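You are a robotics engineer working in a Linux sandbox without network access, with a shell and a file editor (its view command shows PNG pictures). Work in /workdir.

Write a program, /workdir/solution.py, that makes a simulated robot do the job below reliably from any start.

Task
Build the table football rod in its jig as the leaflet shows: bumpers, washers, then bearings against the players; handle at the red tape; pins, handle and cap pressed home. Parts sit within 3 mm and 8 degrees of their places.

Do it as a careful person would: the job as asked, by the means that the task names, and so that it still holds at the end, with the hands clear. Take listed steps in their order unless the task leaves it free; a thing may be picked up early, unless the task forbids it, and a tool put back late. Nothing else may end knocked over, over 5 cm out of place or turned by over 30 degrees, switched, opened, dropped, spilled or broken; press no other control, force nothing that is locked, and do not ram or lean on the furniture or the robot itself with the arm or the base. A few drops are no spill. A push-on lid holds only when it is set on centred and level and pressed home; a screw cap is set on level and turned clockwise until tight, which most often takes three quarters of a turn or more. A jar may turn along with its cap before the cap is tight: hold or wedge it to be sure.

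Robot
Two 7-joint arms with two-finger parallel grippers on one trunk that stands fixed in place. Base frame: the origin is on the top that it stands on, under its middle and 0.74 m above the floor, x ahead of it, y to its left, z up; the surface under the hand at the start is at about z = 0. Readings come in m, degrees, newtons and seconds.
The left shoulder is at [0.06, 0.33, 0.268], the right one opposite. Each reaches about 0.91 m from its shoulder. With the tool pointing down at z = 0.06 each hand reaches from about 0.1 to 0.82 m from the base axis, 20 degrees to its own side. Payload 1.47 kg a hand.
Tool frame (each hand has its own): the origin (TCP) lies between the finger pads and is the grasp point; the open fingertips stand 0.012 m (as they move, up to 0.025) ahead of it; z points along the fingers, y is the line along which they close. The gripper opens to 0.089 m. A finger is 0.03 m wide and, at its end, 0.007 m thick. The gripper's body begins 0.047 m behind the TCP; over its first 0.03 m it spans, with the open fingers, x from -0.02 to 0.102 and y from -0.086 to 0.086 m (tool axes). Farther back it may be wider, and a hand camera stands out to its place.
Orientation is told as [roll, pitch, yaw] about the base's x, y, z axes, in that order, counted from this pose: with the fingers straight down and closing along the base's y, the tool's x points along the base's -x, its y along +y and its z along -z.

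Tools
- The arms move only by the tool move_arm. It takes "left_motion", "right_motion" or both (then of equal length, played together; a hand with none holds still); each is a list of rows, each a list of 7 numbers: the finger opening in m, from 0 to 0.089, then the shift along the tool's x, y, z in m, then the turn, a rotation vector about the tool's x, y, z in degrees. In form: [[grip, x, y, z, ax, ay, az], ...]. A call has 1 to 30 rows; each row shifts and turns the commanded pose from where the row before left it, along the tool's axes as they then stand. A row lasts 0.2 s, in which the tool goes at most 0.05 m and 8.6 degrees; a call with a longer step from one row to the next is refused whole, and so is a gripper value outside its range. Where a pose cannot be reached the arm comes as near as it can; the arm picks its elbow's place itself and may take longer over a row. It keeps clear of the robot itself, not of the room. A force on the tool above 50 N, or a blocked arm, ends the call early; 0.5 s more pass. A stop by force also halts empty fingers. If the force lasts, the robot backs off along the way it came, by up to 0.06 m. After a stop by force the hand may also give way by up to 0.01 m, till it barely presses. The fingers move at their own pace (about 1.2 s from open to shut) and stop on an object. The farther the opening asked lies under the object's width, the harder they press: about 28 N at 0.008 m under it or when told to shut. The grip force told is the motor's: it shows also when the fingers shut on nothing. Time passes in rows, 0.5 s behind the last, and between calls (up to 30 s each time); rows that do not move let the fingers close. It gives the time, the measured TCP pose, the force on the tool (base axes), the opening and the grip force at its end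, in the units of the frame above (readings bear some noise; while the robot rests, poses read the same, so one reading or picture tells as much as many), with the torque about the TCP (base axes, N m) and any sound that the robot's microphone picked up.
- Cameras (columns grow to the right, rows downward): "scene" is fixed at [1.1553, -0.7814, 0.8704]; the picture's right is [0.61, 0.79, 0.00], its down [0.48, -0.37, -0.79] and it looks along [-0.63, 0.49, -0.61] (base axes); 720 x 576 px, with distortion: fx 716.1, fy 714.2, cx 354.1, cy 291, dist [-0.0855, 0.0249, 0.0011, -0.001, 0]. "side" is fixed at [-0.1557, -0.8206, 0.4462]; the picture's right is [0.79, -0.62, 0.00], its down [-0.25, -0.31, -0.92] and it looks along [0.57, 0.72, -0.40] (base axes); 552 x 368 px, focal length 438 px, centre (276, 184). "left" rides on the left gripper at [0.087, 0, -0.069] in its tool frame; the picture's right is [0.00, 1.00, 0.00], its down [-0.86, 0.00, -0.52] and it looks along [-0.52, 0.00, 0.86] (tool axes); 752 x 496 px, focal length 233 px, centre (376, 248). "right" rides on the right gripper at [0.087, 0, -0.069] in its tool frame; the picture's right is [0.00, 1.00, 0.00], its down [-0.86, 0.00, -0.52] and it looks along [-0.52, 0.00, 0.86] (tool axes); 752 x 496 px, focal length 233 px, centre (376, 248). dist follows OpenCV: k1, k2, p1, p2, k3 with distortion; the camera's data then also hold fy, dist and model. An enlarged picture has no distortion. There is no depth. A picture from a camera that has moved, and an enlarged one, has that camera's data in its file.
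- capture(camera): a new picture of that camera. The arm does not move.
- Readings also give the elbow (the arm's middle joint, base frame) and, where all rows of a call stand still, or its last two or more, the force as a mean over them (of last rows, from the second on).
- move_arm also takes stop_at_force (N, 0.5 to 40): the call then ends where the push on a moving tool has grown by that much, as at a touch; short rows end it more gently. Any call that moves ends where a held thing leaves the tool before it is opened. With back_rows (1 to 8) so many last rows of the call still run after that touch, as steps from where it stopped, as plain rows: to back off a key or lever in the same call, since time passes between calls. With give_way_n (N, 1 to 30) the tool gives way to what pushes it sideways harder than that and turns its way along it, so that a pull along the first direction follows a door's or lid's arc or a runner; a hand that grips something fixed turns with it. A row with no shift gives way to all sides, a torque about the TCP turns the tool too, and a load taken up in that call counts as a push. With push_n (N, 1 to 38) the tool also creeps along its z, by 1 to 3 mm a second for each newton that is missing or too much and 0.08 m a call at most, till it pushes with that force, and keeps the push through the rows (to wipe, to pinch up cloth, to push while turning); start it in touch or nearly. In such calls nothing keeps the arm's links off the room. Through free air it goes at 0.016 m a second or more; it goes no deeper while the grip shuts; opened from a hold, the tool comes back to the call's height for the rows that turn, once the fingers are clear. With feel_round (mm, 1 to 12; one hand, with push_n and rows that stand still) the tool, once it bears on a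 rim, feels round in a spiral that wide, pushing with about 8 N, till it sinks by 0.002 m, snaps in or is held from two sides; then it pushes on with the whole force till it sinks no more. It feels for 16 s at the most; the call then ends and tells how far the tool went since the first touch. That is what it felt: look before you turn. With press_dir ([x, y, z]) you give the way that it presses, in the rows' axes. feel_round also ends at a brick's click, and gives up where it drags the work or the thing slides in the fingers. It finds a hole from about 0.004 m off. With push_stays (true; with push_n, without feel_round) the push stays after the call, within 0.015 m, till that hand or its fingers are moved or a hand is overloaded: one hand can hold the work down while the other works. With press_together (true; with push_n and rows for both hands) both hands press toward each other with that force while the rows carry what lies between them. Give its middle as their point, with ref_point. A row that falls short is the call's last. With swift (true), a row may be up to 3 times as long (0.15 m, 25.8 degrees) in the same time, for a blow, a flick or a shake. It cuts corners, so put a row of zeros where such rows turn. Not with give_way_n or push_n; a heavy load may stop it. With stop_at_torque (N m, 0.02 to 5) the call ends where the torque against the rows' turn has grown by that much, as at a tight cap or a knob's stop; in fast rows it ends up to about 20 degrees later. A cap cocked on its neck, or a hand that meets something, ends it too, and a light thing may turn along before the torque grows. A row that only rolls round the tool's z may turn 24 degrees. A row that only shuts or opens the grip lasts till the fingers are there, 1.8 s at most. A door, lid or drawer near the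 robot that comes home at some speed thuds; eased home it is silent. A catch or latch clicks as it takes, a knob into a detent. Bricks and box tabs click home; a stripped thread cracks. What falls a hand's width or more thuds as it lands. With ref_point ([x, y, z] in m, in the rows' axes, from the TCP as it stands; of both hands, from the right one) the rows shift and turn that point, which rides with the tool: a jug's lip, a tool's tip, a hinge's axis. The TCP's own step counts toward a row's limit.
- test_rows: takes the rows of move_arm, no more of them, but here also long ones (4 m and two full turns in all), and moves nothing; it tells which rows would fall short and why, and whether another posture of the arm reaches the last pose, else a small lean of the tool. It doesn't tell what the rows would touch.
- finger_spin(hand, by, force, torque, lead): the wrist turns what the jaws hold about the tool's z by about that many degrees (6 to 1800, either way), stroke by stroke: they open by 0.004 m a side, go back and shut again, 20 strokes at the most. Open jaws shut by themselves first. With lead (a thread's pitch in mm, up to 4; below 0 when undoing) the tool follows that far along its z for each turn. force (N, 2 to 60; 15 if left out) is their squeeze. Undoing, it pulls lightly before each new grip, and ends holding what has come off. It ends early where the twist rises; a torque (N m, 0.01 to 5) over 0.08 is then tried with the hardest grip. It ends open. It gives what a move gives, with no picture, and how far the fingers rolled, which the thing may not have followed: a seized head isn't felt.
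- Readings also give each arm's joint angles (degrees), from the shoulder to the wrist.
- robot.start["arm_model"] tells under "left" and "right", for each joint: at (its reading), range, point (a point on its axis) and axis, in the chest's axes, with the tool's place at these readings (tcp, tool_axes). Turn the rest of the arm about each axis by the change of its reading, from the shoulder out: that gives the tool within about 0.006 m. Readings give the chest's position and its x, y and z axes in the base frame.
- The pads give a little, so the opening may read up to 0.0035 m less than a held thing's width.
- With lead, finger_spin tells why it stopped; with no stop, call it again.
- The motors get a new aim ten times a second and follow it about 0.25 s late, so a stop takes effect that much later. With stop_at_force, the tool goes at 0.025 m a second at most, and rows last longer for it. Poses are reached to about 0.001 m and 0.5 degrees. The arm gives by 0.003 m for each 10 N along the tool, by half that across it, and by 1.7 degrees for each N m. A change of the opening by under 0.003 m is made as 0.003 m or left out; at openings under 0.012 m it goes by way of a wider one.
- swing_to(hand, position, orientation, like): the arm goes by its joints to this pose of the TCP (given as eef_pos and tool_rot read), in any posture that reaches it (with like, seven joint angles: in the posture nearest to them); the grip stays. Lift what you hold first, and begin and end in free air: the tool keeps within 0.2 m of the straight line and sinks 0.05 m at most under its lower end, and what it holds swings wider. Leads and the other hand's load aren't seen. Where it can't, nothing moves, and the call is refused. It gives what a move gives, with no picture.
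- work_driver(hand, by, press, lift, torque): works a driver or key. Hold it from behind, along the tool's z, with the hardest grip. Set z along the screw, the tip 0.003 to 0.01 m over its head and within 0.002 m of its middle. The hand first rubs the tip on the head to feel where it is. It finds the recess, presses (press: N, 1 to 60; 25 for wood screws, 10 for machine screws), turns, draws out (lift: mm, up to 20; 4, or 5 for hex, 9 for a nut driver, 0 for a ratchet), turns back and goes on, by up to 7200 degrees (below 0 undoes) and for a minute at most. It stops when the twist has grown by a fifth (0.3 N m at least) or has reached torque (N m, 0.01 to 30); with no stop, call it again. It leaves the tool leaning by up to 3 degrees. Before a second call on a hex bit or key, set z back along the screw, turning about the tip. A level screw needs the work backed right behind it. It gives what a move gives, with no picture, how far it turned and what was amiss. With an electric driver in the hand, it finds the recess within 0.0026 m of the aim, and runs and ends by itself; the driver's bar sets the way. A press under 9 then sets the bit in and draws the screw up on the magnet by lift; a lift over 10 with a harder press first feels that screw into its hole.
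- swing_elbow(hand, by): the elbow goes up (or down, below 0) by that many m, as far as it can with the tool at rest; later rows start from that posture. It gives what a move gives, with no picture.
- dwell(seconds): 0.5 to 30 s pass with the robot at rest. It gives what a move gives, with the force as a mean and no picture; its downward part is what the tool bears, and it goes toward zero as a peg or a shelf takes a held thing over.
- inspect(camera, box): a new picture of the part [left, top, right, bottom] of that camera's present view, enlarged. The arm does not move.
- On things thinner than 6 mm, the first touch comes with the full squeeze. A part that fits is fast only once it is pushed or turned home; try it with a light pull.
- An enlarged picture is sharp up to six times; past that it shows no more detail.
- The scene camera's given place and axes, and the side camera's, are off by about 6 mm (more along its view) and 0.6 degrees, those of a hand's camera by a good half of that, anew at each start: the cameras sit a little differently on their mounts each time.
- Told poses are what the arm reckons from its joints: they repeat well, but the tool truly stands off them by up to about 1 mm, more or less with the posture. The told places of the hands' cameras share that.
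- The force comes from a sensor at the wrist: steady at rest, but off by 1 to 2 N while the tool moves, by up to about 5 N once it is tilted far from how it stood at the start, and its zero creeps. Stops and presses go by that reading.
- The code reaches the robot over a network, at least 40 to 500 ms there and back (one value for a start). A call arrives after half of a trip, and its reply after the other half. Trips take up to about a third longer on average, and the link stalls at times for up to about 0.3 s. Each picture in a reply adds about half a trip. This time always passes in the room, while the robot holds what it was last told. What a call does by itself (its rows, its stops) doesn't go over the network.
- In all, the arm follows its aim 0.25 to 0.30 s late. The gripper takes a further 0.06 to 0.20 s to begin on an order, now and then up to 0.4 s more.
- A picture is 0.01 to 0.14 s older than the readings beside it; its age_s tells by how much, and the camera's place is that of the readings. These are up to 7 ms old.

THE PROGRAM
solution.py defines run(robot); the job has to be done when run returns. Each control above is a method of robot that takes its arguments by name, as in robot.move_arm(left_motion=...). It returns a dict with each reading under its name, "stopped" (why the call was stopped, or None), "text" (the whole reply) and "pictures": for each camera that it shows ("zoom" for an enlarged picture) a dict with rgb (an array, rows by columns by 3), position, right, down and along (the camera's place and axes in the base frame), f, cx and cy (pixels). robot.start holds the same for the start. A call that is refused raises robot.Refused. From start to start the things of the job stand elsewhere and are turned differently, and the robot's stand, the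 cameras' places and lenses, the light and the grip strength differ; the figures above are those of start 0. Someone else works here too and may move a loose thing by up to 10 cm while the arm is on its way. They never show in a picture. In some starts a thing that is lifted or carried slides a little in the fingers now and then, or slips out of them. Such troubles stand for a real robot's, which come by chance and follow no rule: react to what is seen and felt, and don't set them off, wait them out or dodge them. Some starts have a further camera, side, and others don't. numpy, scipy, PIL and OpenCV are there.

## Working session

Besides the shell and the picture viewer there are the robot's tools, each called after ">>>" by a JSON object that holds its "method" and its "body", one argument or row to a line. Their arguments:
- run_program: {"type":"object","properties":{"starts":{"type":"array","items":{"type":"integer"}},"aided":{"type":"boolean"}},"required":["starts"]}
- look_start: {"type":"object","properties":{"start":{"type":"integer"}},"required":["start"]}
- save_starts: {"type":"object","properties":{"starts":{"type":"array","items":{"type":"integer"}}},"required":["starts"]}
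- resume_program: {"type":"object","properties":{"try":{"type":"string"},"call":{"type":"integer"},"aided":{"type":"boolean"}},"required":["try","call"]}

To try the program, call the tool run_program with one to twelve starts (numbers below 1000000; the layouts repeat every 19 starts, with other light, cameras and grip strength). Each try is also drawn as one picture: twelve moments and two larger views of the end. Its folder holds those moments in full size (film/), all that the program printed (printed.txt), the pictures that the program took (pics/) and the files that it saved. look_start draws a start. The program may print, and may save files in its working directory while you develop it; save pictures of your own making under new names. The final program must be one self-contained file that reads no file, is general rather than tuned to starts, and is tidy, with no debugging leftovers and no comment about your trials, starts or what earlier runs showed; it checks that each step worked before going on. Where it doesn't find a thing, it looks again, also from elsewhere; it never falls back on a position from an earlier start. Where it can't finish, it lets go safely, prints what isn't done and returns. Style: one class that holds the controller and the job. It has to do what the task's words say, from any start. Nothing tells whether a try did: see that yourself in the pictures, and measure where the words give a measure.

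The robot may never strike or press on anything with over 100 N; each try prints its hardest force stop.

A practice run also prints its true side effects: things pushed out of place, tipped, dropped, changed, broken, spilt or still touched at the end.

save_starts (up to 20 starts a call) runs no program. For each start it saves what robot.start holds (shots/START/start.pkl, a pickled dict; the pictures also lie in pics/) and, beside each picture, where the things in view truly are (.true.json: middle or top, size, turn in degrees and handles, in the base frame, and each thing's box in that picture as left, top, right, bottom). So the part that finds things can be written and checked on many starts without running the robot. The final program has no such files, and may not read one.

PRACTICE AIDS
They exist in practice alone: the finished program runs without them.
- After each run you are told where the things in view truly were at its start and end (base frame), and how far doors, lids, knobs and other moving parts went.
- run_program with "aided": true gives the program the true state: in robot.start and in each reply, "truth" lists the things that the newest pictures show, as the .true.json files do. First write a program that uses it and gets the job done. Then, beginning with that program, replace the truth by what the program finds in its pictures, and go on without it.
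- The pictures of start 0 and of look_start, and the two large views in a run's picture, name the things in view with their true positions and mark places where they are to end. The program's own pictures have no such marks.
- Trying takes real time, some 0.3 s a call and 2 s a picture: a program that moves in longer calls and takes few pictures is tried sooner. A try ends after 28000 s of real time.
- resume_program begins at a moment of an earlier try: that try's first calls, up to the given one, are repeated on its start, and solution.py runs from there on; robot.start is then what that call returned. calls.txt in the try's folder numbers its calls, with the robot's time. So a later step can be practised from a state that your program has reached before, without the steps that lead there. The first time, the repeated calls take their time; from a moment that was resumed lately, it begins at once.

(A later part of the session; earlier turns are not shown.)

```bash
cd /workdir; cat src/e_handling.py
```

```text
    # ------------------------------------------------------------------ taking and setting down

    def grasps(self, thing):
        """Ways to hold a thing: the tool's pose in its frame, its width there, and a demerit."""
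        ways, level = [], turn(Z, heading(axis(thing.pose, 1)) - 90.0)
        ground = min(self.ground(spot(thing.pose)), max(0.0, spot(thing.pose)[2] - spot(LIES[thing.kind])[2] + 0.001))
        grips = UPENDED_GRIPS if upright(thing.pose) else GRIPS
        for yaw, width, (along, height), depth, floor, pitches, aside, demerit in grips[thing.kind]:
            middle = spot(thing.pose) + (axis(thing.pose, 0) * along + Z * height) * MM
            rolls = (0, -10, 10) if demerit and depth > 0 else (0,)
            for side, pitch, roll, offset in product((0.0, 180.0), pitches, rolls, {0, -aside, aside}):
                axes = level @ attitude(yaw + side, pitch, roll)
                pose = frame(middle - axes @ [offset * MM, 0.0, tip_reach(width * MM) - depth * MM], axes)
                corners = [(x, y * (width / 2 + 8) * MM, tip_reach(width * MM) - z) for x, z in FINGERTIP for y in (-1, 1)]
                lift = max(0.0, ground + floor * MM - placed(pose, corners)[:, 2].min())
                if lift <= 0.7 * max(depth, 0) * MM:
                    ways.append(SimpleNamespace(
                        pose=inverse(thing.pose) @ shifted(pose, Z * lift), width=width * MM, exact=not demerit,
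                        demerit=demerit + abs(pitch - pitches[0]) / 250 + (abs(offset) + abs(roll)) / 150))
        return ways

    def marks(self, thing, ways, poses, gap, skip=()):
        """Marks for holding a thing at some poses, by hand, pose and way to hold it."""
        marks = np.zeros((len(HANDS), len(poses), len(ways)))
        for width in {way.width for way in ways}:
            chosen = [index for index, way in enumerate(ways) if way.width == width]
            tools = (np.asarray(poses)[:, None] @ np.array([ways[index].pose for index in chosen])).reshape(-1, 4, 4)
            for row, hand in enumerate(HANDS):
                low = self.rate(hand, tools, width + gap, (thing, *skip))
                high = (self.postures(hand, shifted(tools, Z * HOVER))[1] - 3.0) / 10.0
                mark = np.minimum(low, high)
                marks[row][:, chosen] = (mark * (1.0 - 0.5 * axis(tools, 1)[:, 2] ** 2 * (mark > 0))).reshape(len(poses), -1)
        return marks - [way.demerit for way in ways] * (marks > 0) * marks

    def open_places(self, thing):
        """Poses on open table, away from where the rod is to go, at which a thing can be put down."""
        ground = level_grid(0.012)[70:250:10, 150:-150:10].reshape(-1, 3)
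        free = np.minimum(self.clearance(ground[:, None], 0.0, (thing,), enough=0.1),
                          np.abs(placed(inverse(self.all_of("jig")[0].pose), ground)[:, 0]) - 0.02)
        merit = np.minimum(free - extent(thing.kind)[1], 0.045) - 0.03 * np.abs(ground[:, 1])
        lie = LIES[thing.kind]
        if thing.kind in UPENDED and upright(thing.pose):
            lie = frame(spot(UPENDED[thing.kind]), thing.pose[:3, :3])
        poses = []
        for _ in range(3):
            place = ground[merit.argmax()] * [1, 1, 0]
            merit[np.linalg.norm(ground - place, axis=1) < 0.15] = -1.0
            centred = shifted(lie, -extent(thing.kind)[0] * [1, 1, 0])
            poses += list(frame(place, turn(Z, np.arange(0.0, 360.0, 30.0))) @ centred)
        return np.array(poses)

    def plan(self, thing, goals, skip=(), aside=False):
        """Picks a hand, a way to hold the thing and a goal; or a place on the way, if none suits."""
        def best(ways, here, there, goals, direct):
            both = np.minimum(here, there) + 0.1 * (here + there) * (np.minimum(here, there) > 0)
            row, goal, way = np.unravel_index(np.argmax(both), both.shape)
            return SimpleNamespace(thing=thing, hand=HANDS[row], way=ways[way], goal=goals[goal], direct=direct,
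                                   mark=both.max())

        ways = self.grasps(thing)
        exact = [way for way in ways if way.exact]
        if not exact:
            return SimpleNamespace(thing=thing, direct=False, mark=0.0)
        there = self.marks(thing, exact, goals, 0.004, skip)
        direct = best(exact, self.marks(thing, exact, [thing.pose], 0.005), there, goals, True)
        if direct.mark > 0.5 and not aside:
            return direct
        here = self.marks(thing, ways, [thing.pose], 0.005)
        places = self.open_places(thing)
        onward = np.minimum(self.marks(thing, exact, places, 0.012), there.max(1, keepdims=True)).max((0, 2))
        chosen = np.argsort(-here.max((0, 1)))[:8]
        ways = [ways[index] for index in chosen]
        down = np.minimum(self.marks(thing, ways, places, 0.008), onward[:, None])
        staged = best(ways, here[:, :, chosen], down, places, False)
        return staged if aside or direct.mark <= 0 or staged.mark > 1.3 * direct.mark + 0.15 else direct

    def pick(self, hand, thing, way):
        """Takes a thing and lifts it. Returns False if it has to be planned anew."""
        self.park(OTHER[hand])
        planned = thing.pose
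        gap = max((0.02, 0.014, 0.009, 0.005), key=lambda gap: gap + self.rate(
            hand, (planned @ way.pose)[None], way.width + gap, (thing,), 0.003)[0])
        self.set_grip(hand, max(way.width + gap, 0.024))
        self.travel(hand, shifted(planned @ way.pose, Z * HOVER))
        turns = [0.0, -8.0, 8.0] + ([180.0, 172.0, 188.0] if thing.kind == "pin" else [])
        if not self.look_at(hand, thing, (3, 3, 0, 0, 0, 6), turns):
            self.find_again(thing)
            return False
        tool = thing.pose @ way.pose
        if angle_between(thing.pose, planned) > 15 or self.rate(hand, tool[None], way.width + gap, (thing,))[0] <= 0:
            return False
        self.opening[hand] = way.width + gap
        self.settle(hand, shifted(tool, Z * 0.03))
        if self.shift(hand, -Z * 0.012, step=0.004, stop_at_force=4.0):
            self.settle(hand, shifted(tool, Z * 0.018))
            self.shift(hand, -Z * 0.018, step=0.003, rest=1, stop_at_force=4.0)
        if spot(self.pose(hand))[2] > spot(tool)[2] + 0.002:
            self.setbacks.append((hand, tool, 0.3))
            self.shift(hand, Z * HOVER)
            return False
        self.settle(hand, tool)
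        self.set_grip(hand, way.width - SQUEEZE.get(thing.kind, 0.008))
        if abs(self.width(hand) - way.width) > 0.0045:
            self.setbacks.append((hand, tool, 0.6))
            self.release(hand, way.width + gap)
            return False
        self.held[hand] = thing, inverse(thing.pose) @ tool @ frame(spot(inverse(tool) @ self.pose(hand)) * [1, 0, 1])
        self.shift(hand, Z * 0.012, step=0.006)
        self.shift(hand, Z * (HOVER - 0.012), step=0.02)
        return True

    def release(self, hand, opening, away=Z * HOVER):
        """Opens the fingers and takes the hand away."""
        if self.held[hand]:
            self.held[hand][0].pose = self.held_pose(hand)
        self.held[hand] = None
        self.set_grip(hand, opening)
        self.shift(hand, unit(away) * 0.015, step=0.008)
        self.shift(hand, away - unit(away) * 0.015)

    def carry(self, hand, pose, toward=None):
        """Brings the held thing to a pose in free air and returns a view of it. If it has slid, it is set down."""
        self.travel(hand, pose @ self.held[hand][1])
        view = self.look_in_hand(hand, toward)
        if view is None:
            raise Lost(self.put_aside(hand))
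        return view

    def bring(self, hand, pose):
        self.settle(hand, pose @ self.held[hand][1])

    def feel_down(self, hand, goal, force=3.0):
        """Lowers the held thing to a goal's height, or till it touches. Returns how far above it it stays."""
        def above():
            return spot(self.held_pose(hand))[2] - spot(goal)[2]

        self.shift(hand, -Z * (above() + 0.002), step=0.0015, rest=1, stop_at_force=force)
        return above()

    def put_down(self, hand, pose):
        """Sets the held thing on the table."""
        thing = self.held[hand][0]
        self.travel(hand, shifted(pose, Z * HOVER) @ self.held[hand][1])
        doubt = 0.0 if self.look_in_hand(hand) else 0.02
        self.bring(hand, shifted(pose, Z * (0.012 + doubt)))
        self.feel_down(hand, shifted(pose, -Z * doubt), 2.0)
        self.release(hand, self.width(hand) + 0.012)
        thing.pose = pose

    def put_aside(self, hand):
        """Sets the held thing on the best open place, and returns it."""
        thing, grasp = self.held[hand]
        places = self.open_places(thing)
        self.put_down(hand, places[self.rate(hand, places @ grasp, self.opening[hand] + 0.02).argmax()])
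        return thing

    def handiest(self, stages, opening, skip, hands=HANDS):
        """The hand, and the first pose of the series, that suit best all along; and their mark."""
        options = []
        for hand in hands:
            marks = np.min([self.rate(hand, poses, opening, skip) for poses in stages], 0)
            effort = np.abs(self.postures(hand, stages[0])[0] - self.joints(hand)).max(1) / 1000
            effort += np.linalg.norm(spot(stages[0]) - self.shoulder[hand], axis=1) + 2.0 * (1.0 + axis(stages[0], 2)[:, 2])
            best = np.argmax(marks - effort)
            options.append((marks[best] - effort[best], hand, stages[0][best], marks[best]))
        return max(options, key=lambda option: option[0])[1:]

    def plan_shove(self, thing, push):
        """How shut fingers can best move a thing over the ground, and a mark. A part is dragged by its top, and
        a pin rolls at half the fingers' pace as it goes sideways. Anything else is pushed from behind."""
        way, corners, start = unit(push), corners_of(thing.kind, thing.pose), spot(thing.pose)
        if thing.kind in GRIPS:
            across, yaws = level_axes(thing.pose)[:, 1], range(0, 360, 30)
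            slack = across * (push @ across) * (thing.kind == "pin")
            starts = np.append(start[:2], corners[:, 2].max()) - slack / 2 + np.outer((0.0, -0.0045, 0.0045), across)
        else:
            slack, yaws = way * 0.004, (0, 180)
            starts = np.array([start + way * (((corners - start) @ way).min() - FINGER_EDGE) - slack + Z * 0.007])
        axes = np.array([attitude(heading(way) + yaw, pitch, roll) for yaw, pitch, roll in product(yaws, LEANS[:3], LEANS[:3])])
        tools, stroke = frame(starts[:, None] - axes[:, :, 2] * tip_reach(0.0), axes).reshape(-1, 4, 4), push + slack
        stages = [shifted(tools, offset) for offset in (*np.linspace(0.0, stroke, 5), Z * HOVER)]
        hand, tool, mark = self.handiest(stages, 0.0, [thing])
        return SimpleNamespace(hand=hand, tool=tool, push=push, stroke=stroke, mark=mark)

    def can_slide(self, thing, push):
        swept = corners_of(thing.kind, thing.pose) + np.linspace(0.0, 1.0, 12)[:, None, None] * push
        free = self.clearance(swept, 0.0, [thing])
        return free.min() > min(free[0], 0.0) - 0.001

    def shove(self, thing, plan):
        hand = plan.hand
        self.park(OTHER[hand])
        self.set_grip(hand, 0.0)
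        self.travel(hand, shifted(plan.tool, Z * HOVER))
        self.settle(hand, shifted(plan.tool, Z * 0.035))
        if not self.move(hand, shifted(plan.tool, Z * 0.004), step=0.005, stop_at_force=4.0):
            self.setbacks.append((hand, plan.tool, 0.3))
        elif thing.kind in GRIPS:
            self.shift(hand, -Z * 0.008, step=0.001, stop_at_force=2.5)
            self.shift(hand, plan.stroke, step=0.003, push_n=4.0, press_dir=(-self.aim[hand][2, :3]).tolist())
        else:
            self.shift(hand, -Z * 0.004)
            self.shift(hand, plan.stroke, step=0.003, stop_at_force=5.0)
            self.shift(hand, -unit(plan.stroke) * 0.003)
        self.shift(hand, Z * HOVER)
        self.set_grip(hand, 0.04)
        self.find_again(thing)

    def openness(self, thing, pushes):
        """The share of the space round a thing that is empty, after each of some pushes."""
        half = DRAWINGS[thing.kind][0].high[1]
        rings = [(*point, height) for more, height in ((0.005, 0.004), (0.011, 0.004), (0.018, 0.008), (0.028, 0.018))
                 for point in circle(half + more, 24)]
        points = spot(thing.pose) * [1, 1, 0] + Z * self.ground(spot(thing.pose)) + pushes[:, None] + rings
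        return (self.clearance(points.reshape(-1, 1, 3), 0.0, [thing]) > 0).reshape(len(pushes), -1).mean(1)

    def free(self, thing):
        """Drags a part that is hard to take to where it has more room. Returns False if there is no way to."""
        if thing.kind in IN_TRAY:
            return False
        asides = (0, -6, 6, -12, 12) if thing.kind == "pin" else (0, -20, 20, -40, 40)
        pushes = np.array(list(product((0, -15, 15, -30, 30, -50, 50, -75, 75), asides, [0]))) @ level_axes(thing.pose).T * MM
        pushes = pushes[[self.can_slide(thing, push) for push in pushes]]
        room = self.openness(thing, pushes)
        gains = room - room[0] - 0.02 - np.linalg.norm(pushes, axis=1)
        best = SimpleNamespace(mark=0.0)
        for index in np.argsort(-gains)[:min(8, np.sum(gains > 0))]:
            best = max(best, self.plan_shove(thing, pushes[index]), key=lambda plan: plan.mark)
            if best.mark > FAIR:
                break
        if best.mark > 0:
            self.shove(thing, best)
        return best.mark > 0

    def loose(self, kind):
        return [thing for thing in self.all_of(kind) if not thing.fitted]

    def fetch(self, things, goals, skip=(), aside=False):
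        """Gets one of some things into a hand that can bring it to one of the goals; or only lays it on open table."""
        for _ in range(10):
            plans = [self.plan(thing, goals, skip, aside) for thing in things]
            plan = max(plans, key=lambda plan: plan.mark + 0.5 * plan.direct * (plan.mark > FAIR))
            if plan.mark < TIGHT:
                before = plan.thing.pose
                self.find_again(plan.thing)
                if apart(before, plan.thing.pose, 0.005, 10.0) or self.free(plan.thing):
                    continue
                plan = self.plan(plan.thing, goals, skip, aside)
            if plan.mark <= 0:
                break
            if self.pick(plan.hand, plan.thing, plan.way):
                if not plan.direct:
                    self.put_down(plan.hand, plan.goal)
                if plan.direct or aside:
                    return plan.hand, plan.thing, plan.goal
        if not aside:
            raise Trouble(f"a {things[0].kind} could not be taken")
```

```bash
cd /workdir; cat src/c_motion.py
```

```text
class Trouble(Exception):
    """The job cannot go on. Its argument says why."""


class Lost(Exception):
    """A thing has left the fingers. Its argument is that thing."""


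class Blocked(Exception):
    """An arm did not get to where it was sent."""


class RodBuilder:
    """Drives the robot and does the job. Lengths are in m, angles in degrees, forces in N."""

    def __init__(self, robot):
        self.robot = robot
        self.state = robot.start
        self.arms = robot.start["arm_model"]
        self.chest = np.array(robot.start["chest position"])
        self.bias = {hand: np.zeros(3) for hand in HANDS}
        self.aim = {hand: self.pose(hand) for hand in HANDS}
        self.opening = {hand: min(MAX_OPENING, self.width(hand)) for hand in HANDS}
        self.shoulder = {hand: self.chest + self.arms[hand]["point"][0] for hand in HANDS}
        self.mount, self.lens = {}, {}
        for hand in HANDS:
            picture = robot.start["pictures"][hand]
            tool = frame(spot(self.pose(hand)), np.array(self.arms[hand]["tool_axes"]).T)
            self.mount[hand] = inverse(tool) @ told_pose(picture)
            self.lens[hand] = picture["f"], np.array([picture["cx"], picture["cy"]]), picture["rgb"].shape[1::-1]
        self.mount_error = {hand: np.eye(4) for hand in HANDS}
        self.things = []
        self.table = None
        self.held = {hand: None for hand in HANDS}
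        self.snaps = 0
        self.setbacks = []
        self.walls = [(frame(self.chest * [1, 1, 0]), block("grey", 45, 45, (0, 600)))]
        self.walls += [(frame(self.shoulder[hand] * [1, 1, 0], turn(Z, yaw)), block("white", half, half, (0, top)))
                       for hand in HANDS for yaw in (0.0, 30.0, 60.0) for half, top in ((45, 330), (52, 12))]

    # ------------------------------------------------------------------ readings

    def read(self, reply):
        self.state = reply
        self.snaps += sum(line.count("snap") for line in reply["text"].splitlines() if line.startswith("heard"))

    def pose(self, hand):
        roll, pitch, yaw = self.state[hand + "_tool_rot"]
        return frame(self.state[hand + "_eef_pos"] - self.bias[hand], attitude(yaw, pitch, roll))

    def joints(self, hand):
        return np.array(self.state[hand + "_joint angles"], float)

    def width(self, hand):
        return self.state[hand + "_grip_width"]

    def force(self, hand):
        return np.array(self.state[hand + "_contact_force"])

    def held_pose(self, hand):
        return self.pose(hand) @ inverse(self.held[hand][1])

    def mind_hold(self):
        """Fingers that reach the opening asked for hold nothing."""
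        for hand in HANDS:
            if self.held[hand] and self.width(hand) < self.opening[hand] + 0.0007:
                thing = self.held[hand][0]
                thing.pose, self.held[hand] = self.held_pose(hand), None
                raise Lost(thing)

    # ------------------------------------------------------------------ kinematics and clearance

    def chain(self, hand, angles):
        """The tool's poses, and each joint's point and axis, for rows of joint angles."""
        arm = self.arms[hand]
        pose = frame(np.tile(self.chest, (len(angles), 1)))
        points, spins = [], []
        for point, spin, change in zip(arm["point"], arm["axis"], (angles - arm["at"]).T):
            points.append(placed(pose, [point])[:, 0])
            spins.append(pose[:, :3, :3] @ unit(spin))
            swing = turn(spin, change)
            pose = pose @ frame(point - swing @ point, swing)
        tool = Rotation.from_matrix(np.array(arm["tool_axes"]).T).as_matrix()
        return pose @ frame(arm["tcp"], tool), np.stack(points, 1), np.stack(spins, 1)

    def postures(self, hand, poses, seeds=None):
        """Joint angles with the elbow up for tool poses, and the degrees left to the nearest stop."""
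        if seeds is None:
            seeds = np.tile([0.0, 0.0, 0.0, 125.0, 0.0, 55.0, 0.0], (len(poses), 1))
            wrist = spot(poses) - 0.2 * axis(poses, 2) - self.shoulder[hand]
            seeds[:, 0] = heading(wrist) * self.arms[hand]["axis"][0][2]
            tool, _, spins = self.chain(hand, seeds)
            across = np.einsum("ni,ni->n", np.cross(axis(tool, 1), axis(poses, 1)), spins[:, 6])
            seeds[:, 6] = np.degrees(np.arctan2(across, np.einsum("ni,ni->n", axis(tool, 1), axis(poses, 1))))
        angles = np.array(seeds, float)
        low, high = np.array(self.arms[hand]["range"]).T
        for _ in range(30):
            tool, points, spins = self.chain(hand, angles)
            tilt = Rotation.from_matrix(poses[:, :3, :3] @ tool[:, :3, :3].swapaxes(1, 2)).as_rotvec()
            error = np.hstack([spot(poses) - spot(tool), 0.3 * tilt])
            lever = np.concatenate([np.cross(spins, spot(tool)[:, None] - points), 0.3 * spins], 2)
            solver = lever @ np.linalg.inv(lever.swapaxes(1, 2) @ lever + 1e-4 * np.eye(6))
            wish = np.radians(angles) * [0, 0, -0.5, 0, 0, 0, 0]
            rest = error - np.einsum("nji,nj->ni", lever, wish)
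            step = wish + np.einsum("nji,ni->nj", solver, rest)
            angles += np.degrees(step / np.maximum(1.0, np.abs(step).max(1, keepdims=True) / 0.4))
            angles[:, 6] = wrap(angles[:, 6])
            angles[:, :6] = np.clip(angles[:, :6], low[:6], high[:6])
        spare = np.minimum(angles - low, high - angles)
        spare[:, 3] = np.minimum(spare[:, 3], angles[:, 3] - 25.0)
        return angles, np.where(np.linalg.norm(error, axis=1) < 0.002, spare.min(1), -90.0)

    def pieces(self, skip=()):
        """The pieces of all known things that no hand holds, each with its thing's pose."""
        skip = [thing.name for thing in skip] + [held[0].name for held in self.held.values() if held]
        return [(thing.pose, part) for thing in self.things if thing.name not in skip for part in DRAWINGS[thing.kind]]

    def clearance(self, clouds, room, skip=(), enough=0.03):
        """How much more than its room each cloud of points keeps from the things in the room."""
        least = np.full(len(clouds), enough)
        reach = enough + np.max(room)
        low, high = clouds.min(1) - reach, clouds.max(1) + reach
        for pose, part in self.walls + self.pieces(skip):
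            middle, half = placed(pose, (part.low + part.high) / 2), (part.high - part.low) / 2
            extent = np.abs(pose[:3, :3]) @ half
            near = ((middle + extent > low) & (middle - extent < high)).all(1)
            if part.solid and near.any():
                local = (clouds[near] - spot(pose)) @ pose[:3, :3]
                outside = np.maximum(part.low - local, local - part.high)
                distance = np.sqrt((np.maximum(outside, 0.0) ** 2).sum(2)) + np.minimum(outside.max(2), 0.0)
                if len(part.planes) == 5:
                    distance = np.maximum(distance, (local @ part.planes[:, :3].T + part.planes[:, 3]).max(2))
                least[near] = np.minimum(least[near], (distance - room).min(1))
        return least

    def arm_clearance(self, hand, angles, opening, skip=(), load=()):
        """The same for the forearm, the hand and points that the hand carries, with the table and the parked arm."""
        tool, points, spins = self.chain(hand, angles)
        local, room = hand_cloud(opening)
        local = np.concatenate([local, np.reshape(load, (-1, 3))])
        room = np.concatenate([room, np.zeros(len(load))])
        elbow, wrist, flange = points[:, 3], points[:, 5], spot(tool) - 0.24 * axis(tool, 2)
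        links = [elbow + (wrist - elbow) * share for share in np.linspace(0.3, 1.0, 7)]
        links += [flange, flange + 0.05 * axis(tool, 2), flange + 0.09 * axis(tool, 2)]
        clouds = np.concatenate([placed(tool, local), np.stack(links, 1)], 1)
        room = np.concatenate([room, np.full(len(links), 0.058)])
        over_table = (clouds[:, :, 2] - room)[:, room > 0].min(1)
        aside = clouds - self.shoulder[OTHER[hand]]
        aside -= np.maximum(aside[..., 2:], 0.0) * [-0.3, SIDE[hand] * 0.67, 0.0]
        from_other = (np.linalg.norm(aside[..., :2], axis=2) - room).min(1) - ARM_ROOM
        return np.min([self.clearance(clouds, room, skip), over_table, from_other], 0)

    def rate(self, hand, poses, opening, skip=(), ample=0.006):
        """Marks tool poses, with the way down to them, from 1 (roomy and well in reach) to below 0 (not possible)."""
        angles, spare = self.postures(hand, poses)
        marks = np.minimum((spare - 4.0) / 14.0, 1.0)
        able = marks > 0
        if able.any():
            free, (cloud, room) = self.arm_clearance(hand, angles[able], opening, skip), hand_cloud(opening)
            for rise in DESCENT:
                clouds = placed(poses[able][free > 0], cloud) + Z * rise
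                free[free > 0] = np.minimum(free[free > 0], self.clearance(clouds, room, skip, ample))
            free = np.minimum(free / ample, 1.0)
            marks[able] = np.minimum(marks[able], free) * 0.8 + 0.1 * (marks[able] + free) * (free > 0)
        for pose, share in (setback[1:] for setback in self.setbacks if setback[0] == hand):
            alike = (np.linalg.norm((spot(poses) - spot(pose)) * [1, 1, 0.4], axis=1) < 0.035) & (
                (poses[:, :3, :3] * pose[:3, :3]).sum((1, 2)) > 2.9)
            marks[alike & (marks > 0)] *= share
        return marks

    # ------------------------------------------------------------------ moves

    def rows(self, hand, goal, step, least=1):
        """Rows that lead from the present aim to a pose along a straight line."""
        change = inverse(self.aim[hand]) @ goal
        spin = Rotation.from_matrix(change[:3, :3]).as_rotvec(degrees=True)
        count = int(np.ceil(max(least, np.linalg.norm(spot(change)) / step, np.linalg.norm(spin) / 8.0)))
        shifts = Rotation.from_rotvec(-np.outer(np.arange(count) / count, spin), degrees=True).apply(spot(change)) / count
        return [[self.opening[hand], *map(float, shift), *map(float, spin / count)] for shift in shifts]

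    def still(self, hand, count=1):
        return [[self.opening[hand]] + [0.0] * 6] * count

    def play(self, motions, **options):
        """Plays the rows of one or both hands. Returns False if they did not run to their end."""
        length = max(len(rows) for rows in motions.values())
        motions = {hand: rows + self.still(hand, length - len(rows)) for hand, rows in motions.items()}
        for start in range(0, length, 30):
            part = {hand: rows[start:start + 30] for hand, rows in motions.items()}
            self.read(self.robot.move_arm(**{hand + "_motion": rows for hand, rows in part.items()}, **options))
            cut = bool(self.state["stopped"]) or "out of reach" in self.state["text"]
            missed = []
            for hand, rows in part.items():
                before = after = self.aim[hand]
                for row in rows:
                    after = after @ twist([*row[1:4], *np.radians(row[4:])])
                way = spot(after) - spot(before)
                if f"{hand} hand out of reach" in self.state["text"] and apart(after, self.pose(hand), 0.003, 3.0):
                    missed.append((hand, after, 0.0))
                if cut and "on the row's line" in self.state["text"] and np.linalg.norm(way) > 1e-6:
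                    after = shifted(before, unit(way) * ((spot(self.pose(hand)) - spot(before)) @ unit(way)))
                elif cut or "push_n" in options or "give_way_n" in options:
                    after = self.pose(hand)
                slack = 0.004 + 3 * GIVE * np.linalg.norm(self.force(hand))
                self.aim[hand] = after if np.linalg.norm(spot(after) - spot(self.pose(hand))) < slack else self.pose(hand)
            self.mind_hold()
            if missed:
                self.setbacks += missed
                raise Blocked("a pose is out of reach")
            if cut:
                return False
        return True

    def move_all(self, poses, step=0.02, rest=0, **options):
        """Moves one hand or both to their poses, so that they arrive together."""
        count = max(len(self.rows(hand, pose, step)) for hand, pose in poses.items())
        return self.play({hand: self.rows(hand, pose, step, count) + self.still(hand, rest) for hand, pose in poses.items()},
                         **options)

    def move(self, hand, pose, step=0.04, **options):
        return self.move_all({hand: pose}, step, **options)

    def shift(self, hand, offset, **options):
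        return self.move(hand, shifted(self.aim[hand], offset), **options)

    def shift_both(self, offset, **options):
        return self.move_all({hand: shifted(self.aim[hand], offset) for hand in HANDS}, **options)

    def press(self, goals, ways, force, snaps=1):
        """Pushes tools on along their ways in short steps, in line with their goals and keeping pace with each
        other, till all bear the force or so many snaps are heard. Eases off, and returns how short they stayed."""
        zero, snaps = {hand: self.force(hand) for hand in goals}, self.snaps + snaps
        for _ in range(50):
            errors = {hand: spot(goal) - spot(self.pose(hand)) for hand, goal in goals.items()}
            short = {hand: errors[hand] @ ways[hand] for hand in goals}
            felt = {hand: self.force(hand) - zero[hand] for hand in goals}
            least = min(-felt[hand] @ ways[hand] for hand in goals)
            if least > force - 1.0 or self.snaps >= snaps or np.mean(list(short.values())) < -0.006:
                break
            steps = {hand: 0.75 * GIVE * (ways[hand] * min(force + 1.0, least + 5.0) + felt[hand])
                     + 0.5 * (errors[hand] - ways[hand] * short[hand]) for hand in goals}
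            if not self.move_all({hand: shifted(self.aim[hand], steps[hand]) for hand in goals}):
                break
        self.move_all({hand: shifted(self.pose(hand), -ways[hand] * 0.003) for hand in goals}, step=0.0005)
        self.move_all({hand: shifted(self.aim[hand], -ways[hand] * 0.007) for hand in goals}, step=0.004)
        return short

    def settle(self, hand, pose, within=0.0005):
        """Moves to a pose and takes out what the joints' friction leaves of the way."""
        self.move(hand, pose, step=0.02, rest=1)
        for _ in range(6):
            error = spot(pose) - spot(self.pose(hand))
            if np.linalg.norm(error) < within or np.linalg.norm(error) > 0.004:
                break
            self.shift(hand, error * 0.5)

    def set_grip(self, hand, opening):
        self.opening[hand] = float(np.clip(opening, 0.0, MAX_OPENING))
        self.play({hand: self.still(hand)})

    def grip_both(self, opening):
        self.opening = {hand: opening for hand in HANDS}
        self.play({hand: self.still(hand) for hand in HANDS})

    def swing(self, hand, pose, angles):
        roll, pitch, yaw = Rotation.from_matrix(pose[:3, :3] @ np.diag([-1.0, 1.0, -1.0])).as_euler("xyz", degrees=True)
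        try:
            self.read(self.robot.swing_to(hand=hand, position=(spot(pose) + self.bias[hand]).tolist(),
                                          orientation=[roll, pitch, yaw], like=angles.tolist()))
        except self.robot.Refused:
            return self.move(hand, pose)
        self.aim[hand] = self.pose(hand) if self.state["stopped"] else pose
        self.mind_hold()
        return not self.state["stopped"]

    def route(self, hand, goal):
        """Postures that lead to a goal posture with the arm and its load clear of the room."""
        ends = np.array([self.joints(hand), goal])
        poses = self.chain(hand, ends)[0]
        load = ()
        if self.held[hand]:
            thing, grasp = self.held[hand]
            load = placed(inverse(grasp), np.concatenate([lattice(part.low, part.high, 0.03)
                                                          for part in DRAWINGS[thing.kind] if part.solid]))
        wanted = min(0.02, self.arm_clearance(hand, ends, self.opening[hand], load=load).min() - 0.002)
        best = -np.inf, None
        for rise, hub in ((0, 0), (0, 0.12), (0.04, 0), (0.04, 0.16), (0.1, 0), (0.08, 0.22), (0.15, 0.3)):
            stops = list(ends)
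            if rise:
                raised, spare = self.postures(hand, shifted(poses, Z * rise), ends)
                stops[1:1] = list(raised[spare > 0])
            if hub:
                middle = ends.mean(0)[None]
                pose = self.chain(hand, middle)[0]
                outward = (spot(pose)[0] - self.shoulder[hand]) * [1, 1, 0]
                pose[0, :3, 3] += unit(outward) * (np.clip(np.linalg.norm(outward), 0.27, 0.42) - np.linalg.norm(outward))
                pose[0, 2, 3] = max(hub, spot(poses)[:, 2].mean())
                middle, spare = self.postures(hand, pose, middle)
                stops[len(stops) // 2:len(stops) // 2] = list(middle[spare > 0])
            way = np.concatenate([np.linspace(a, b, 3 + int(np.abs(b - a).max() / 4)) for a, b in zip(stops, stops[1:])])
            free = self.arm_clearance(hand, way, self.opening[hand], load=load).min()
            if free > best[0]:
                best = free, stops
            if free >= wanted:
                break
        return best[1]

    def travel(self, hand, pose):
        """Goes through free air to a pose, by the joints, in hops that stay near a checked path."""
        stops = self.route(hand, self.postures(hand, pose[None])[0][0])
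        hops = []
        for first, last in zip(stops, stops[1:]):
            count = int(np.ceil(np.max(np.abs(last - first) / [50, 50, 50, 60, 90, 90, 170])))
            hops += list(np.linspace(first, last, max(count, 1) + 1)[1:])
        try:
            for angles, via in zip(hops, [*self.chain(hand, np.array(hops))[0][:-1], pose]):
                if not self.swing(hand, via, angles):
                    raise Blocked("an arm was stopped on its way")
        except Blocked:
            self.setbacks.append((hand, pose, 0.0))
            raise
        self.play({hand: self.still(hand)})

    def park(self, hand):
        pose = frame(self.shoulder[hand] * [1, 1, 0] + [0.12, SIDE[hand] * 0.27, 0.27], attitude(180 + SIDE[hand] * 60))
        if apart(self.pose(hand), pose, 0.02, 10.0):
            self.travel(hand, pose)

    # ------------------------------------------------------------------ cameras

    def camera(self, hand, pose=None):
        """The whole view that the hand's camera has with the tool at a pose, without a picture."""
        f, centre, size = self.lens[hand]
        pose = self.pose(hand) if pose is None else pose
        return SimpleNamespace(f=f, centre=centre - 0.5, size=np.array(size, float),
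                               pose=pose @ self.mount[hand] @ self.mount_error[hand])

    def enlarge(self, hand, box):
        picture = self.robot.inspect(camera=hand, box=[int(round(edge)) for edge in box])["pictures"]["zoom"]
        pose = shifted(told_pose(picture) @ self.mount_error[hand], -self.bias[hand])
        return make_view(picture, pose, [(self.pose(hand), part) for part in finger_pieces(self.width(hand))], hand)

    def snap(self, hand, point, span):
        """An enlarged picture of a region, span wide, round a point."""
        camera = self.camera(hand)
        depth = max((point - spot(camera.pose)) @ axis(camera.pose, 2), 0.03)
        half = np.minimum(max(40.0, camera.f * span / depth / 2), camera.size / 2)
        middle = np.clip(project(camera, point), half, camera.size - half)
        return self.enlarge(hand, [*(middle - half), *(middle + half)])

    def viewpoint(self, hand, point, distance, yaw, slant=0.0):
        """Tool poses whose camera sees a point from this far, slant degrees off the plumb line."""
        axes = attitude(yaw, 12.0 - slant)
        line = axes @ turn(Y, -12.0) @ Z
        return frame(point - line * distance - axes @ spot(self.mount[hand]), axes)

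    def visit(self, point, distance, yaws=YAWS, slants=SLANTS):
        """Brings the camera of the hand that suits best over a point; from other sides or from farther off
        only where it must. Returns that hand, or None."""
        stands = [(distance, yaw, slant, 0.1 * rank) for rank, slant in enumerate(slants) for yaw in yaws]
        stands += [(distance + more, yaw, slant, 0.6 + 2.0 * more + slant / 300)
                   for more, slant, yaw in product((0.0, 0.07), SLANTS, YAWS)]
        options = []
        for hand in HANDS:
            poses = np.array([self.viewpoint(hand, point, *stand[:3]) for stand in stands])
            effort = np.abs(self.postures(hand, poses)[0] - self.joints(hand)).max(1) / 1000
            marks = self.rate(hand, poses, self.opening[hand], ample=0.02)
            options += [(mark - cost - stand[3], hand, pose)
                        for mark, cost, stand, pose in zip(marks, effort, stands, poses) if mark > 0]
        if not options:
            return None
        _, hand, pose = max(options, key=lambda option: option[0])
        self.park(OTHER[hand])
        try:
            self.travel(hand, pose)
        except Blocked:
            return self.visit(point, distance, yaws, slants)
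        return hand
```

```bash
cd /workdir; cat src/d_vision.py
```

```text
    def survey(self, stands=STANDS):
        """Pictures of the whole work top, taken by both hands from high up."""
        views = []
        for ahead, aside, pitch in stands:
            for hand in sorted(HANDS, key=lambda hand: SIDE[hand] * spot(self.pose(hand))[1]):
                self.travel(hand, frame([ahead, SIDE[hand] * aside, 0.30], attitude(180.0, pitch)))
            views += [self.enlarge(hand, [left, 0, left + 440, 290]) for hand in HANDS for left in (0, 312)]
        return views

    def screw_views(self, hand):
        """Pictures of the jig's screws from all round."""
        jig, views = self.all_of("jig")[0], []
        self.park(OTHER[hand])
        for along, yaw, slant, distance in ((0, 180, 0, 0.22), (1, 90, 25, 0.2), (-1, 90, -10, 0.2),
                                            (0, 180, 30, 0.27), (-1, 270, 25, 0.2), (1, 270, -10, 0.2)):
            point = placed(jig.pose, SCREWS.mean(0) + Y * along * SCREWS[:, 1].max())
            self.travel(hand, self.viewpoint(hand, point, distance, yaw, slant))
            views.append(self.snap(hand, point, 0.15 if along else 0.22))
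        return views

    def calibrate(self, views):
        """Finds the jig's place, how each camera sits on its hand and how far each arm is off."""
        jig, seen = self.all_of("jig")[0], []
        for view in views:
            for screw in SCREWS:
                pose = jig.pose @ frame(screw)
                if in_view(view, spot(pose), 25.0):
                    pose = search(view, "screw", [pose], 0.012)[0]
                    pose, mark = fit([view], "screw", pose, (3, 3, 0, 0, 0, 0), reach=0.002)
                    if mark > FAIR:
                        seen.append((view, screw, project(view, spot(pose))))
        if min(sum(view.hand == hand for view, _, _ in seen) for hand in HANDS) < 6:
            raise Trouble("the jig's screws were not seen")
        sigma = np.array([0.02, 0.02, 0, 0, 0, 0.03] + ([0.0035] * 3 + [0.007] * 3 + [0.0006, 0.0006, 0.001]) * 2)

        def unpack(values):
            jig_error, *errors = np.split(values * sigma, [6, 15])
            return (jig.pose @ twist(jig_error), {hand: twist(error[:6]) for hand, error in zip(HANDS, errors)},
                    {hand: error[6:] for hand, error in zip(HANDS, errors)})

        def misses(values):
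            pose, mount_error, bias = unpack(values)
            rows = [values]
            for view, screw, pixel in seen:
                local = placed(inverse(view.pose @ mount_error[view.hand]), placed(pose, screw) + bias[view.hand])
                rows.append((local[:2] - (pixel - view.centre) * local[2] / view.f) / 0.0003)
            return np.concatenate(rows)

        values = least_squares(misses, np.zeros(len(sigma)), loss="soft_l1", f_scale=2.0).x
        values = least_squares(misses, values, loss="cauchy", f_scale=2.5).x
        jig.pose, self.mount_error, self.bias = unpack(values)
        self.aim = {hand: shifted(self.aim[hand], -self.bias[hand]) for hand in HANDS}

    # ------------------------------------------------------------------ finding things

    def all_of(self, kind):
        return [thing for thing in self.things if thing.kind == kind]

    def scenery(self, point, reach, skip=()):
        """The known pieces round a point."""
        return [(pose, part) for pose, part in self.pieces(skip) if np.linalg.norm(gap_to(pose, part, point)) < reach]

    def ground(self, point):
        """The height of the board or of the table under a point."""
        boards = [(thing.pose, DRAWINGS[thing.kind][0]) for thing in self.all_of("jig") + self.all_of("tray")]
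        return max([0.0] + [part.high[2] for pose, part in boards if not gap_to(pose, part, point)[:2].any()])

    def resting(self, kind, pose):
        """The pose after a lying pin's shank has sunk onto the table or onto the edge of a board."""
        if kind != "pin" or upright(pose):
            return pose
        level, lengths = frame(spot(pose), level_axes(pose)), np.linspace(0.008, 0.032, 9)
        rises = [self.ground(point) + 0.002 - spot(pose)[2] for point in placed(level, np.outer(lengths, X))]
        return level @ frame(axes=turn(Y, -np.degrees(np.arctan2(rises, lengths)).max()))

    def turnings(self, kind, pose, point, turns):
        return [self.resting(kind, trial) for trial in turned_about(pose, point, np.array(turns))]

    def taken(self, point, kind, skip):
        """Whether a patch at this point belongs to a thing that is known already."""
        skip = list(skip) + ([] if kind in FIXTURES else self.all_of("jig") + self.all_of("tray"))
        skip += self.all_of("rod") if kind == "rest" else []
        return any(np.linalg.norm(gap_to(pose, part, [*point[:2], placed(pose, (part.low + part.high) / 2)[2]])) < 0.002
                   for pose, part in self.walls + self.pieces(skip))

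    def has_room(self, kind, pose, skip):
        """Whether a part could lie so without being inside another thing."""
        skip = list(skip) + (self.all_of("tray") if kind in IN_TRAY else [])
        return self.clearance(corners_of(kind, pose)[None], 0.0, skip)[0] > -0.0025

    def match(self, views, kind, lie, place, skip=()):
        """Fits a thing that lies so to the patch at a place. Returns its pose and a mark."""
        span, step, reach = SWEEPS.get(kind, (180.0, 12.0, 0.0075))
        corners = corners_of(kind)
        lying = shifted(lie, -placed(lie, np.array(KIT[kind].patch) * MM) * [1, 1, 0])
        foot = frame([*place[:2], 0.0 if kind in FIXTURES else self.ground(place)])
        scenery = self.scenery(spot(foot @ lying), np.linalg.norm(corners, axis=1).max() + 0.05, skip)

        def merit(view):
            steepness = unit(spot(view.pose) - place)[2]
            return in_view(view, place, 15.0) * (0.1 + in_view(view, placed(foot @ lying, corners)).mean()) * steepness

        stands = {}
        for view in sorted(filter(merit, views), key=merit, reverse=True):
            stands.setdefault(tuple(spot(view.pose).round(2)), view)
        views = list(stands.values())[:3]
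        views = [view for view in views if merit(view) > 0.6 * merit(views[0])]
        best = foot @ lying, 0.0
        for view in views[:2]:
            pose = search(view, kind, self.turnings(kind, foot @ lying, place, np.arange(-span, span, step)), reach, scenery)[0]
            turns = self.turnings(kind, pose, placed(pose, np.array(KIT[kind].patch) * MM), (0.0, -0.4 * step, 0.4 * step))
            pose = search(view, kind, turns, max(0.0045, reach / 5), scenery)[0]
            spread = (reach / 2 / MM, reach / 2 / MM, 0, 0, 0, step / 2)
            result = fit([view] if kind == "jig" else views, kind, pose, spread, scenery, reach=max(0.003, reach / 4))
            best = max(best, result, key=lambda result: result[1])
            if not FAIR / 3 < best[1] < KIT[kind].sure:
                break
        return best

    def detect(self, views, kind, lie, count, skip=()):
        """Marks and poses for up to so many things of a kind that lie so in the views, besides the known ones."""
        entry = KIT[kind]
        height = placed(lie, np.array(entry.patch) * MM)[2] + (0.003 if kind in IN_TRAY else 0.0)
        size = 1.8 * DRAWINGS[kind][0].high[1:] if upright(lie) else np.array(entry.size) * MM
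        places = [placed(tray.pose, [x * MM, y * MM, height + 0.003]) for tray in self.all_of("tray")
                  for nest, x, y, _, _ in NESTS if nest == kind]
        places += list(patches(views, entry.colours, size, height, self.table))
        peaks = (place for place in places if not self.taken(place, kind, skip))
        found = []
        for _, place in zip(range(4 + 6 * count), peaks):
            pose, mark = self.match(views, kind, lie, place, skip)
            if mark > entry.sure / 2 and (kind in FIXTURES or self.has_room(kind, pose, skip)):
                found = sorted(found + [(mark, pose)], key=lambda result: -result[0])
                found = [(mark, pose) for index, (mark, pose) in enumerate(found) if not any(
                    np.linalg.norm(spot(pose) - spot(other)) < max(size) for _, other in found[:index])]
            if sum(mark > entry.sure for mark, _ in found) >= count:
                break
        return found[:count]

    def note(self, views, kinds):
        """Adds the things of these kinds that the views show and that are not known yet."""
        for kind in kinds:
            known = len(self.all_of(kind))
            if known < KIT[kind].count:
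                for number, (mark, pose) in enumerate(self.detect(views, kind, LIES[kind], KIT[kind].count - known), known + 1):
                    self.things.append(SimpleNamespace(name=f"{kind} {number}", kind=kind, pose=LIES[kind], fitted=False,
                                                       doubtful=mark < KIT[kind].sure and kind in GRIPS))
                    self.update(self.things[-1], pose)

    def overlook(self, point, distance, span, yaws=YAWS, slants=SLANTS):
        """A picture from above a point, in a list that is empty where no hand gets there."""
        hand = self.visit(point, distance, yaws, slants)
        return [self.snap(hand, point, span)] if hand else []

    def sweep(self):
        """Closer pictures of the whole work top, piece by piece."""
        return [view for index, aside in enumerate(np.arange(-0.54, 0.55, 0.18))
                for ahead in (0.16, 0.36, 0.54)[::1 if index % 2 else -1]
                for view in self.overlook(np.array([ahead, aside, 0.0]), 0.26, 0.3)]

    def take_stock(self):
        """Finds the jig, calibrates the cameras on it, and finds everything else."""
        views = self.survey()
        self.table = table_top(views)
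        self.note(views, ["jig"])
        if not self.things:
            views += self.survey(OTHER_STANDS)
            self.note(views, ["jig"])
        if not self.things:
            raise Trouble("the jig was not found")
        self.calibrate([view for hand in HANDS for view in self.screw_views(hand)])
        for view in views:
            view.pose = shifted(view.pose @ self.mount_error[view.hand], -self.bias[view.hand])
        self.note(views, KIT)
        for look in (lambda: self.survey(OTHER_STANDS), self.sweep):
            if self.missing():
                self.note(look(), KIT)
        if self.missing():
            raise Trouble("not found: " + ", ".join(self.missing()))
        for thing in self.things:
            if thing.doubtful:
                self.find_again(thing)

    def missing(self):
        return [kind for kind in KIT if kind not in ("pin block", "rest", "dish") and len(self.all_of(kind)) < KIT[kind].count]

    def find_again(self, thing):
        """Looks for a thing that is not where it was, nearby and then all over, and checks finds from close by."""
        kind, last, refuted = thing.kind, spot(thing.pose) * [1, 1, 0], []
        lies = [LIES[kind]] + ([UPENDED[kind]] if kind in UPENDED else [])
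        thing.fitted = False
        for look in (lambda: self.overlook(last, 0.28, 0.34), self.survey, lambda: self.survey(OTHER_STANDS), self.sweep):
            views = look()
            finds = [find for lie in lies for find in self.detect(views, kind, lie, 1 + len(refuted), [thing])]
            for _, pose in sorted(finds, key=lambda find: -find[0])[:3 + len(refuted)]:
                place = placed(pose, np.array(KIT[kind].patch) * MM)
                if all(np.linalg.norm(place - other) > 0.02 for other in refuted):
                    close = self.overlook(place, 0.19, 2 * extent(kind)[1] + 0.06)
                    pose, mark = max((self.match(close, kind, lie, place, [thing]) for lie in lies), key=lambda find: find[1])
                    if mark > 0.75 * KIT[kind].sure:
                        self.update(thing, pose)
                        return
                    refuted.append(place)
        raise Trouble(f"the {kind} was not found again")

    def update(self, thing, pose):
        """A round part looks alike from both ends, so it is taken to point about as before, or down."""
        if thing.kind in IN_TRAY and axis(pose, 0) @ (axis(thing.pose, 0) - 0.3 * Z) < 0:
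            pose = pose @ END_FOR_END
        thing.pose = pose

    # ------------------------------------------------------------------ close looks

    def in_the_way(self, thing):
        """The pieces round a thing and in the hands, which may hide it or lie behind it."""
        middle, radius = extent(thing.kind)
        return self.scenery(placed(thing.pose, middle), radius + 0.04, [thing]) + [
            (self.held_pose(hand), part) for hand in HANDS if self.held[hand] for part in DRAWINGS[self.held[hand][0].kind]]

    def measure(self, view, thing, spread, turns=(0.0,), reach=0.009):
        """Corrects a thing's pose by a close view. Returns False if it is not about where it should be."""
        middle, scenery = placed(thing.pose, extent(thing.kind)[0]), self.in_the_way(thing)
        axes = np.eye(3) if upright(thing.pose) else level_axes(thing.pose)
        plane = axes[:, 0], axes[:, 1] * (spread[1] >= spread[0] / 2)
        found = search(view, thing.kind, self.turnings(thing.kind, thing.pose, middle, turns), reach, scenery, plane)[0]
        pose, mark = max((fit([view], thing.kind, pose, spread, scenery, axes, 0.002) for pose in (thing.pose, found)),
                         key=lambda result: result[1])
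        if mark > 0.6 * KIT[thing.kind].sure:
            thing.pose = pose
        return mark > 0.6 * KIT[thing.kind].sure

    def look_at(self, hand, thing, spread, turns=(0.0,), reach=0.009):
        middle, radius = extent(thing.kind)
        return self.measure(self.snap(hand, placed(thing.pose, middle), 2 * radius + 0.035), thing, spread, turns, reach)

    def confirm(self, hand, thing, spread, reach=0.009):
        """Whether a thing is about where it should be, seen from here or else from elsewhere. If not, it is sought."""
        if hand and self.look_at(hand, thing, spread, reach=reach):
            return True
        for slant in (0.0, 30.0):
            hand = self.visit(spot(thing.pose), 0.19, slants=(slant,))
            if hand and self.look_at(hand, thing, spread, reach=reach):
                return True
        self.find_again(thing)
        return False

    def look_in_hand(self, hand, toward=None):
        """Measures how the held thing sits in the fingers. Returns the view, which may take in a point too,
        or None if the thing has slid too far to be measured."""
        thing, tool, pose = self.held[hand][0], self.pose(hand), self.held_pose(hand)
        middle, radius = extent(thing.kind)
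        middle = placed(pose, middle)
        toward = middle if toward is None else toward
        view = self.snap(hand, (middle + toward) / 2, 2 * radius + 0.025 + np.linalg.norm(toward - middle) / 2)
        scenery = self.scenery(middle, radius + 0.1)
        pinch = placed(tool, Z * (tip_reach(self.width(hand)) - 0.005))
        firm = fit([view], thing.kind, pose, (1.2, 0.3, 1.2, 0.3, 1.5, 0.7), scenery, tool[:3, :3], 0.002)
        pivots = float(not upright(pose))
        turns = np.unique(np.array([0.0, -7.0, 7.0, -14.0, 14.0, -24.0, 24.0]) * pivots)
        slid = search(view, thing.kind, turned_about(pose, pinch, turns, axis(tool, 1)), 0.009, scenery, (Z, np.zeros(3)))[0]
        slid = fit([view], thing.kind, slid, (2, 0.3, 3 * pivots, 0.3, 6 * pivots, 1), scenery, tool[:3, :3], 0.003)
        shown = [mark * len(outline(view, thing.kind, pose, scenery).points) for pose, mark in (firm, slid)]
        found, mark = slid if slid[1] > firm[1] + 0.08 and shown[1] > shown[0] else firm
        if mark < (FAIR if thing.kind == "pin" else 1.75 * FAIR):
            return None
        self.held[hand] = thing, inverse(found) @ tool
        return view if np.linalg.norm(placed(found @ inverse(pose), pinch) - pinch) < 0.0045 else None
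```

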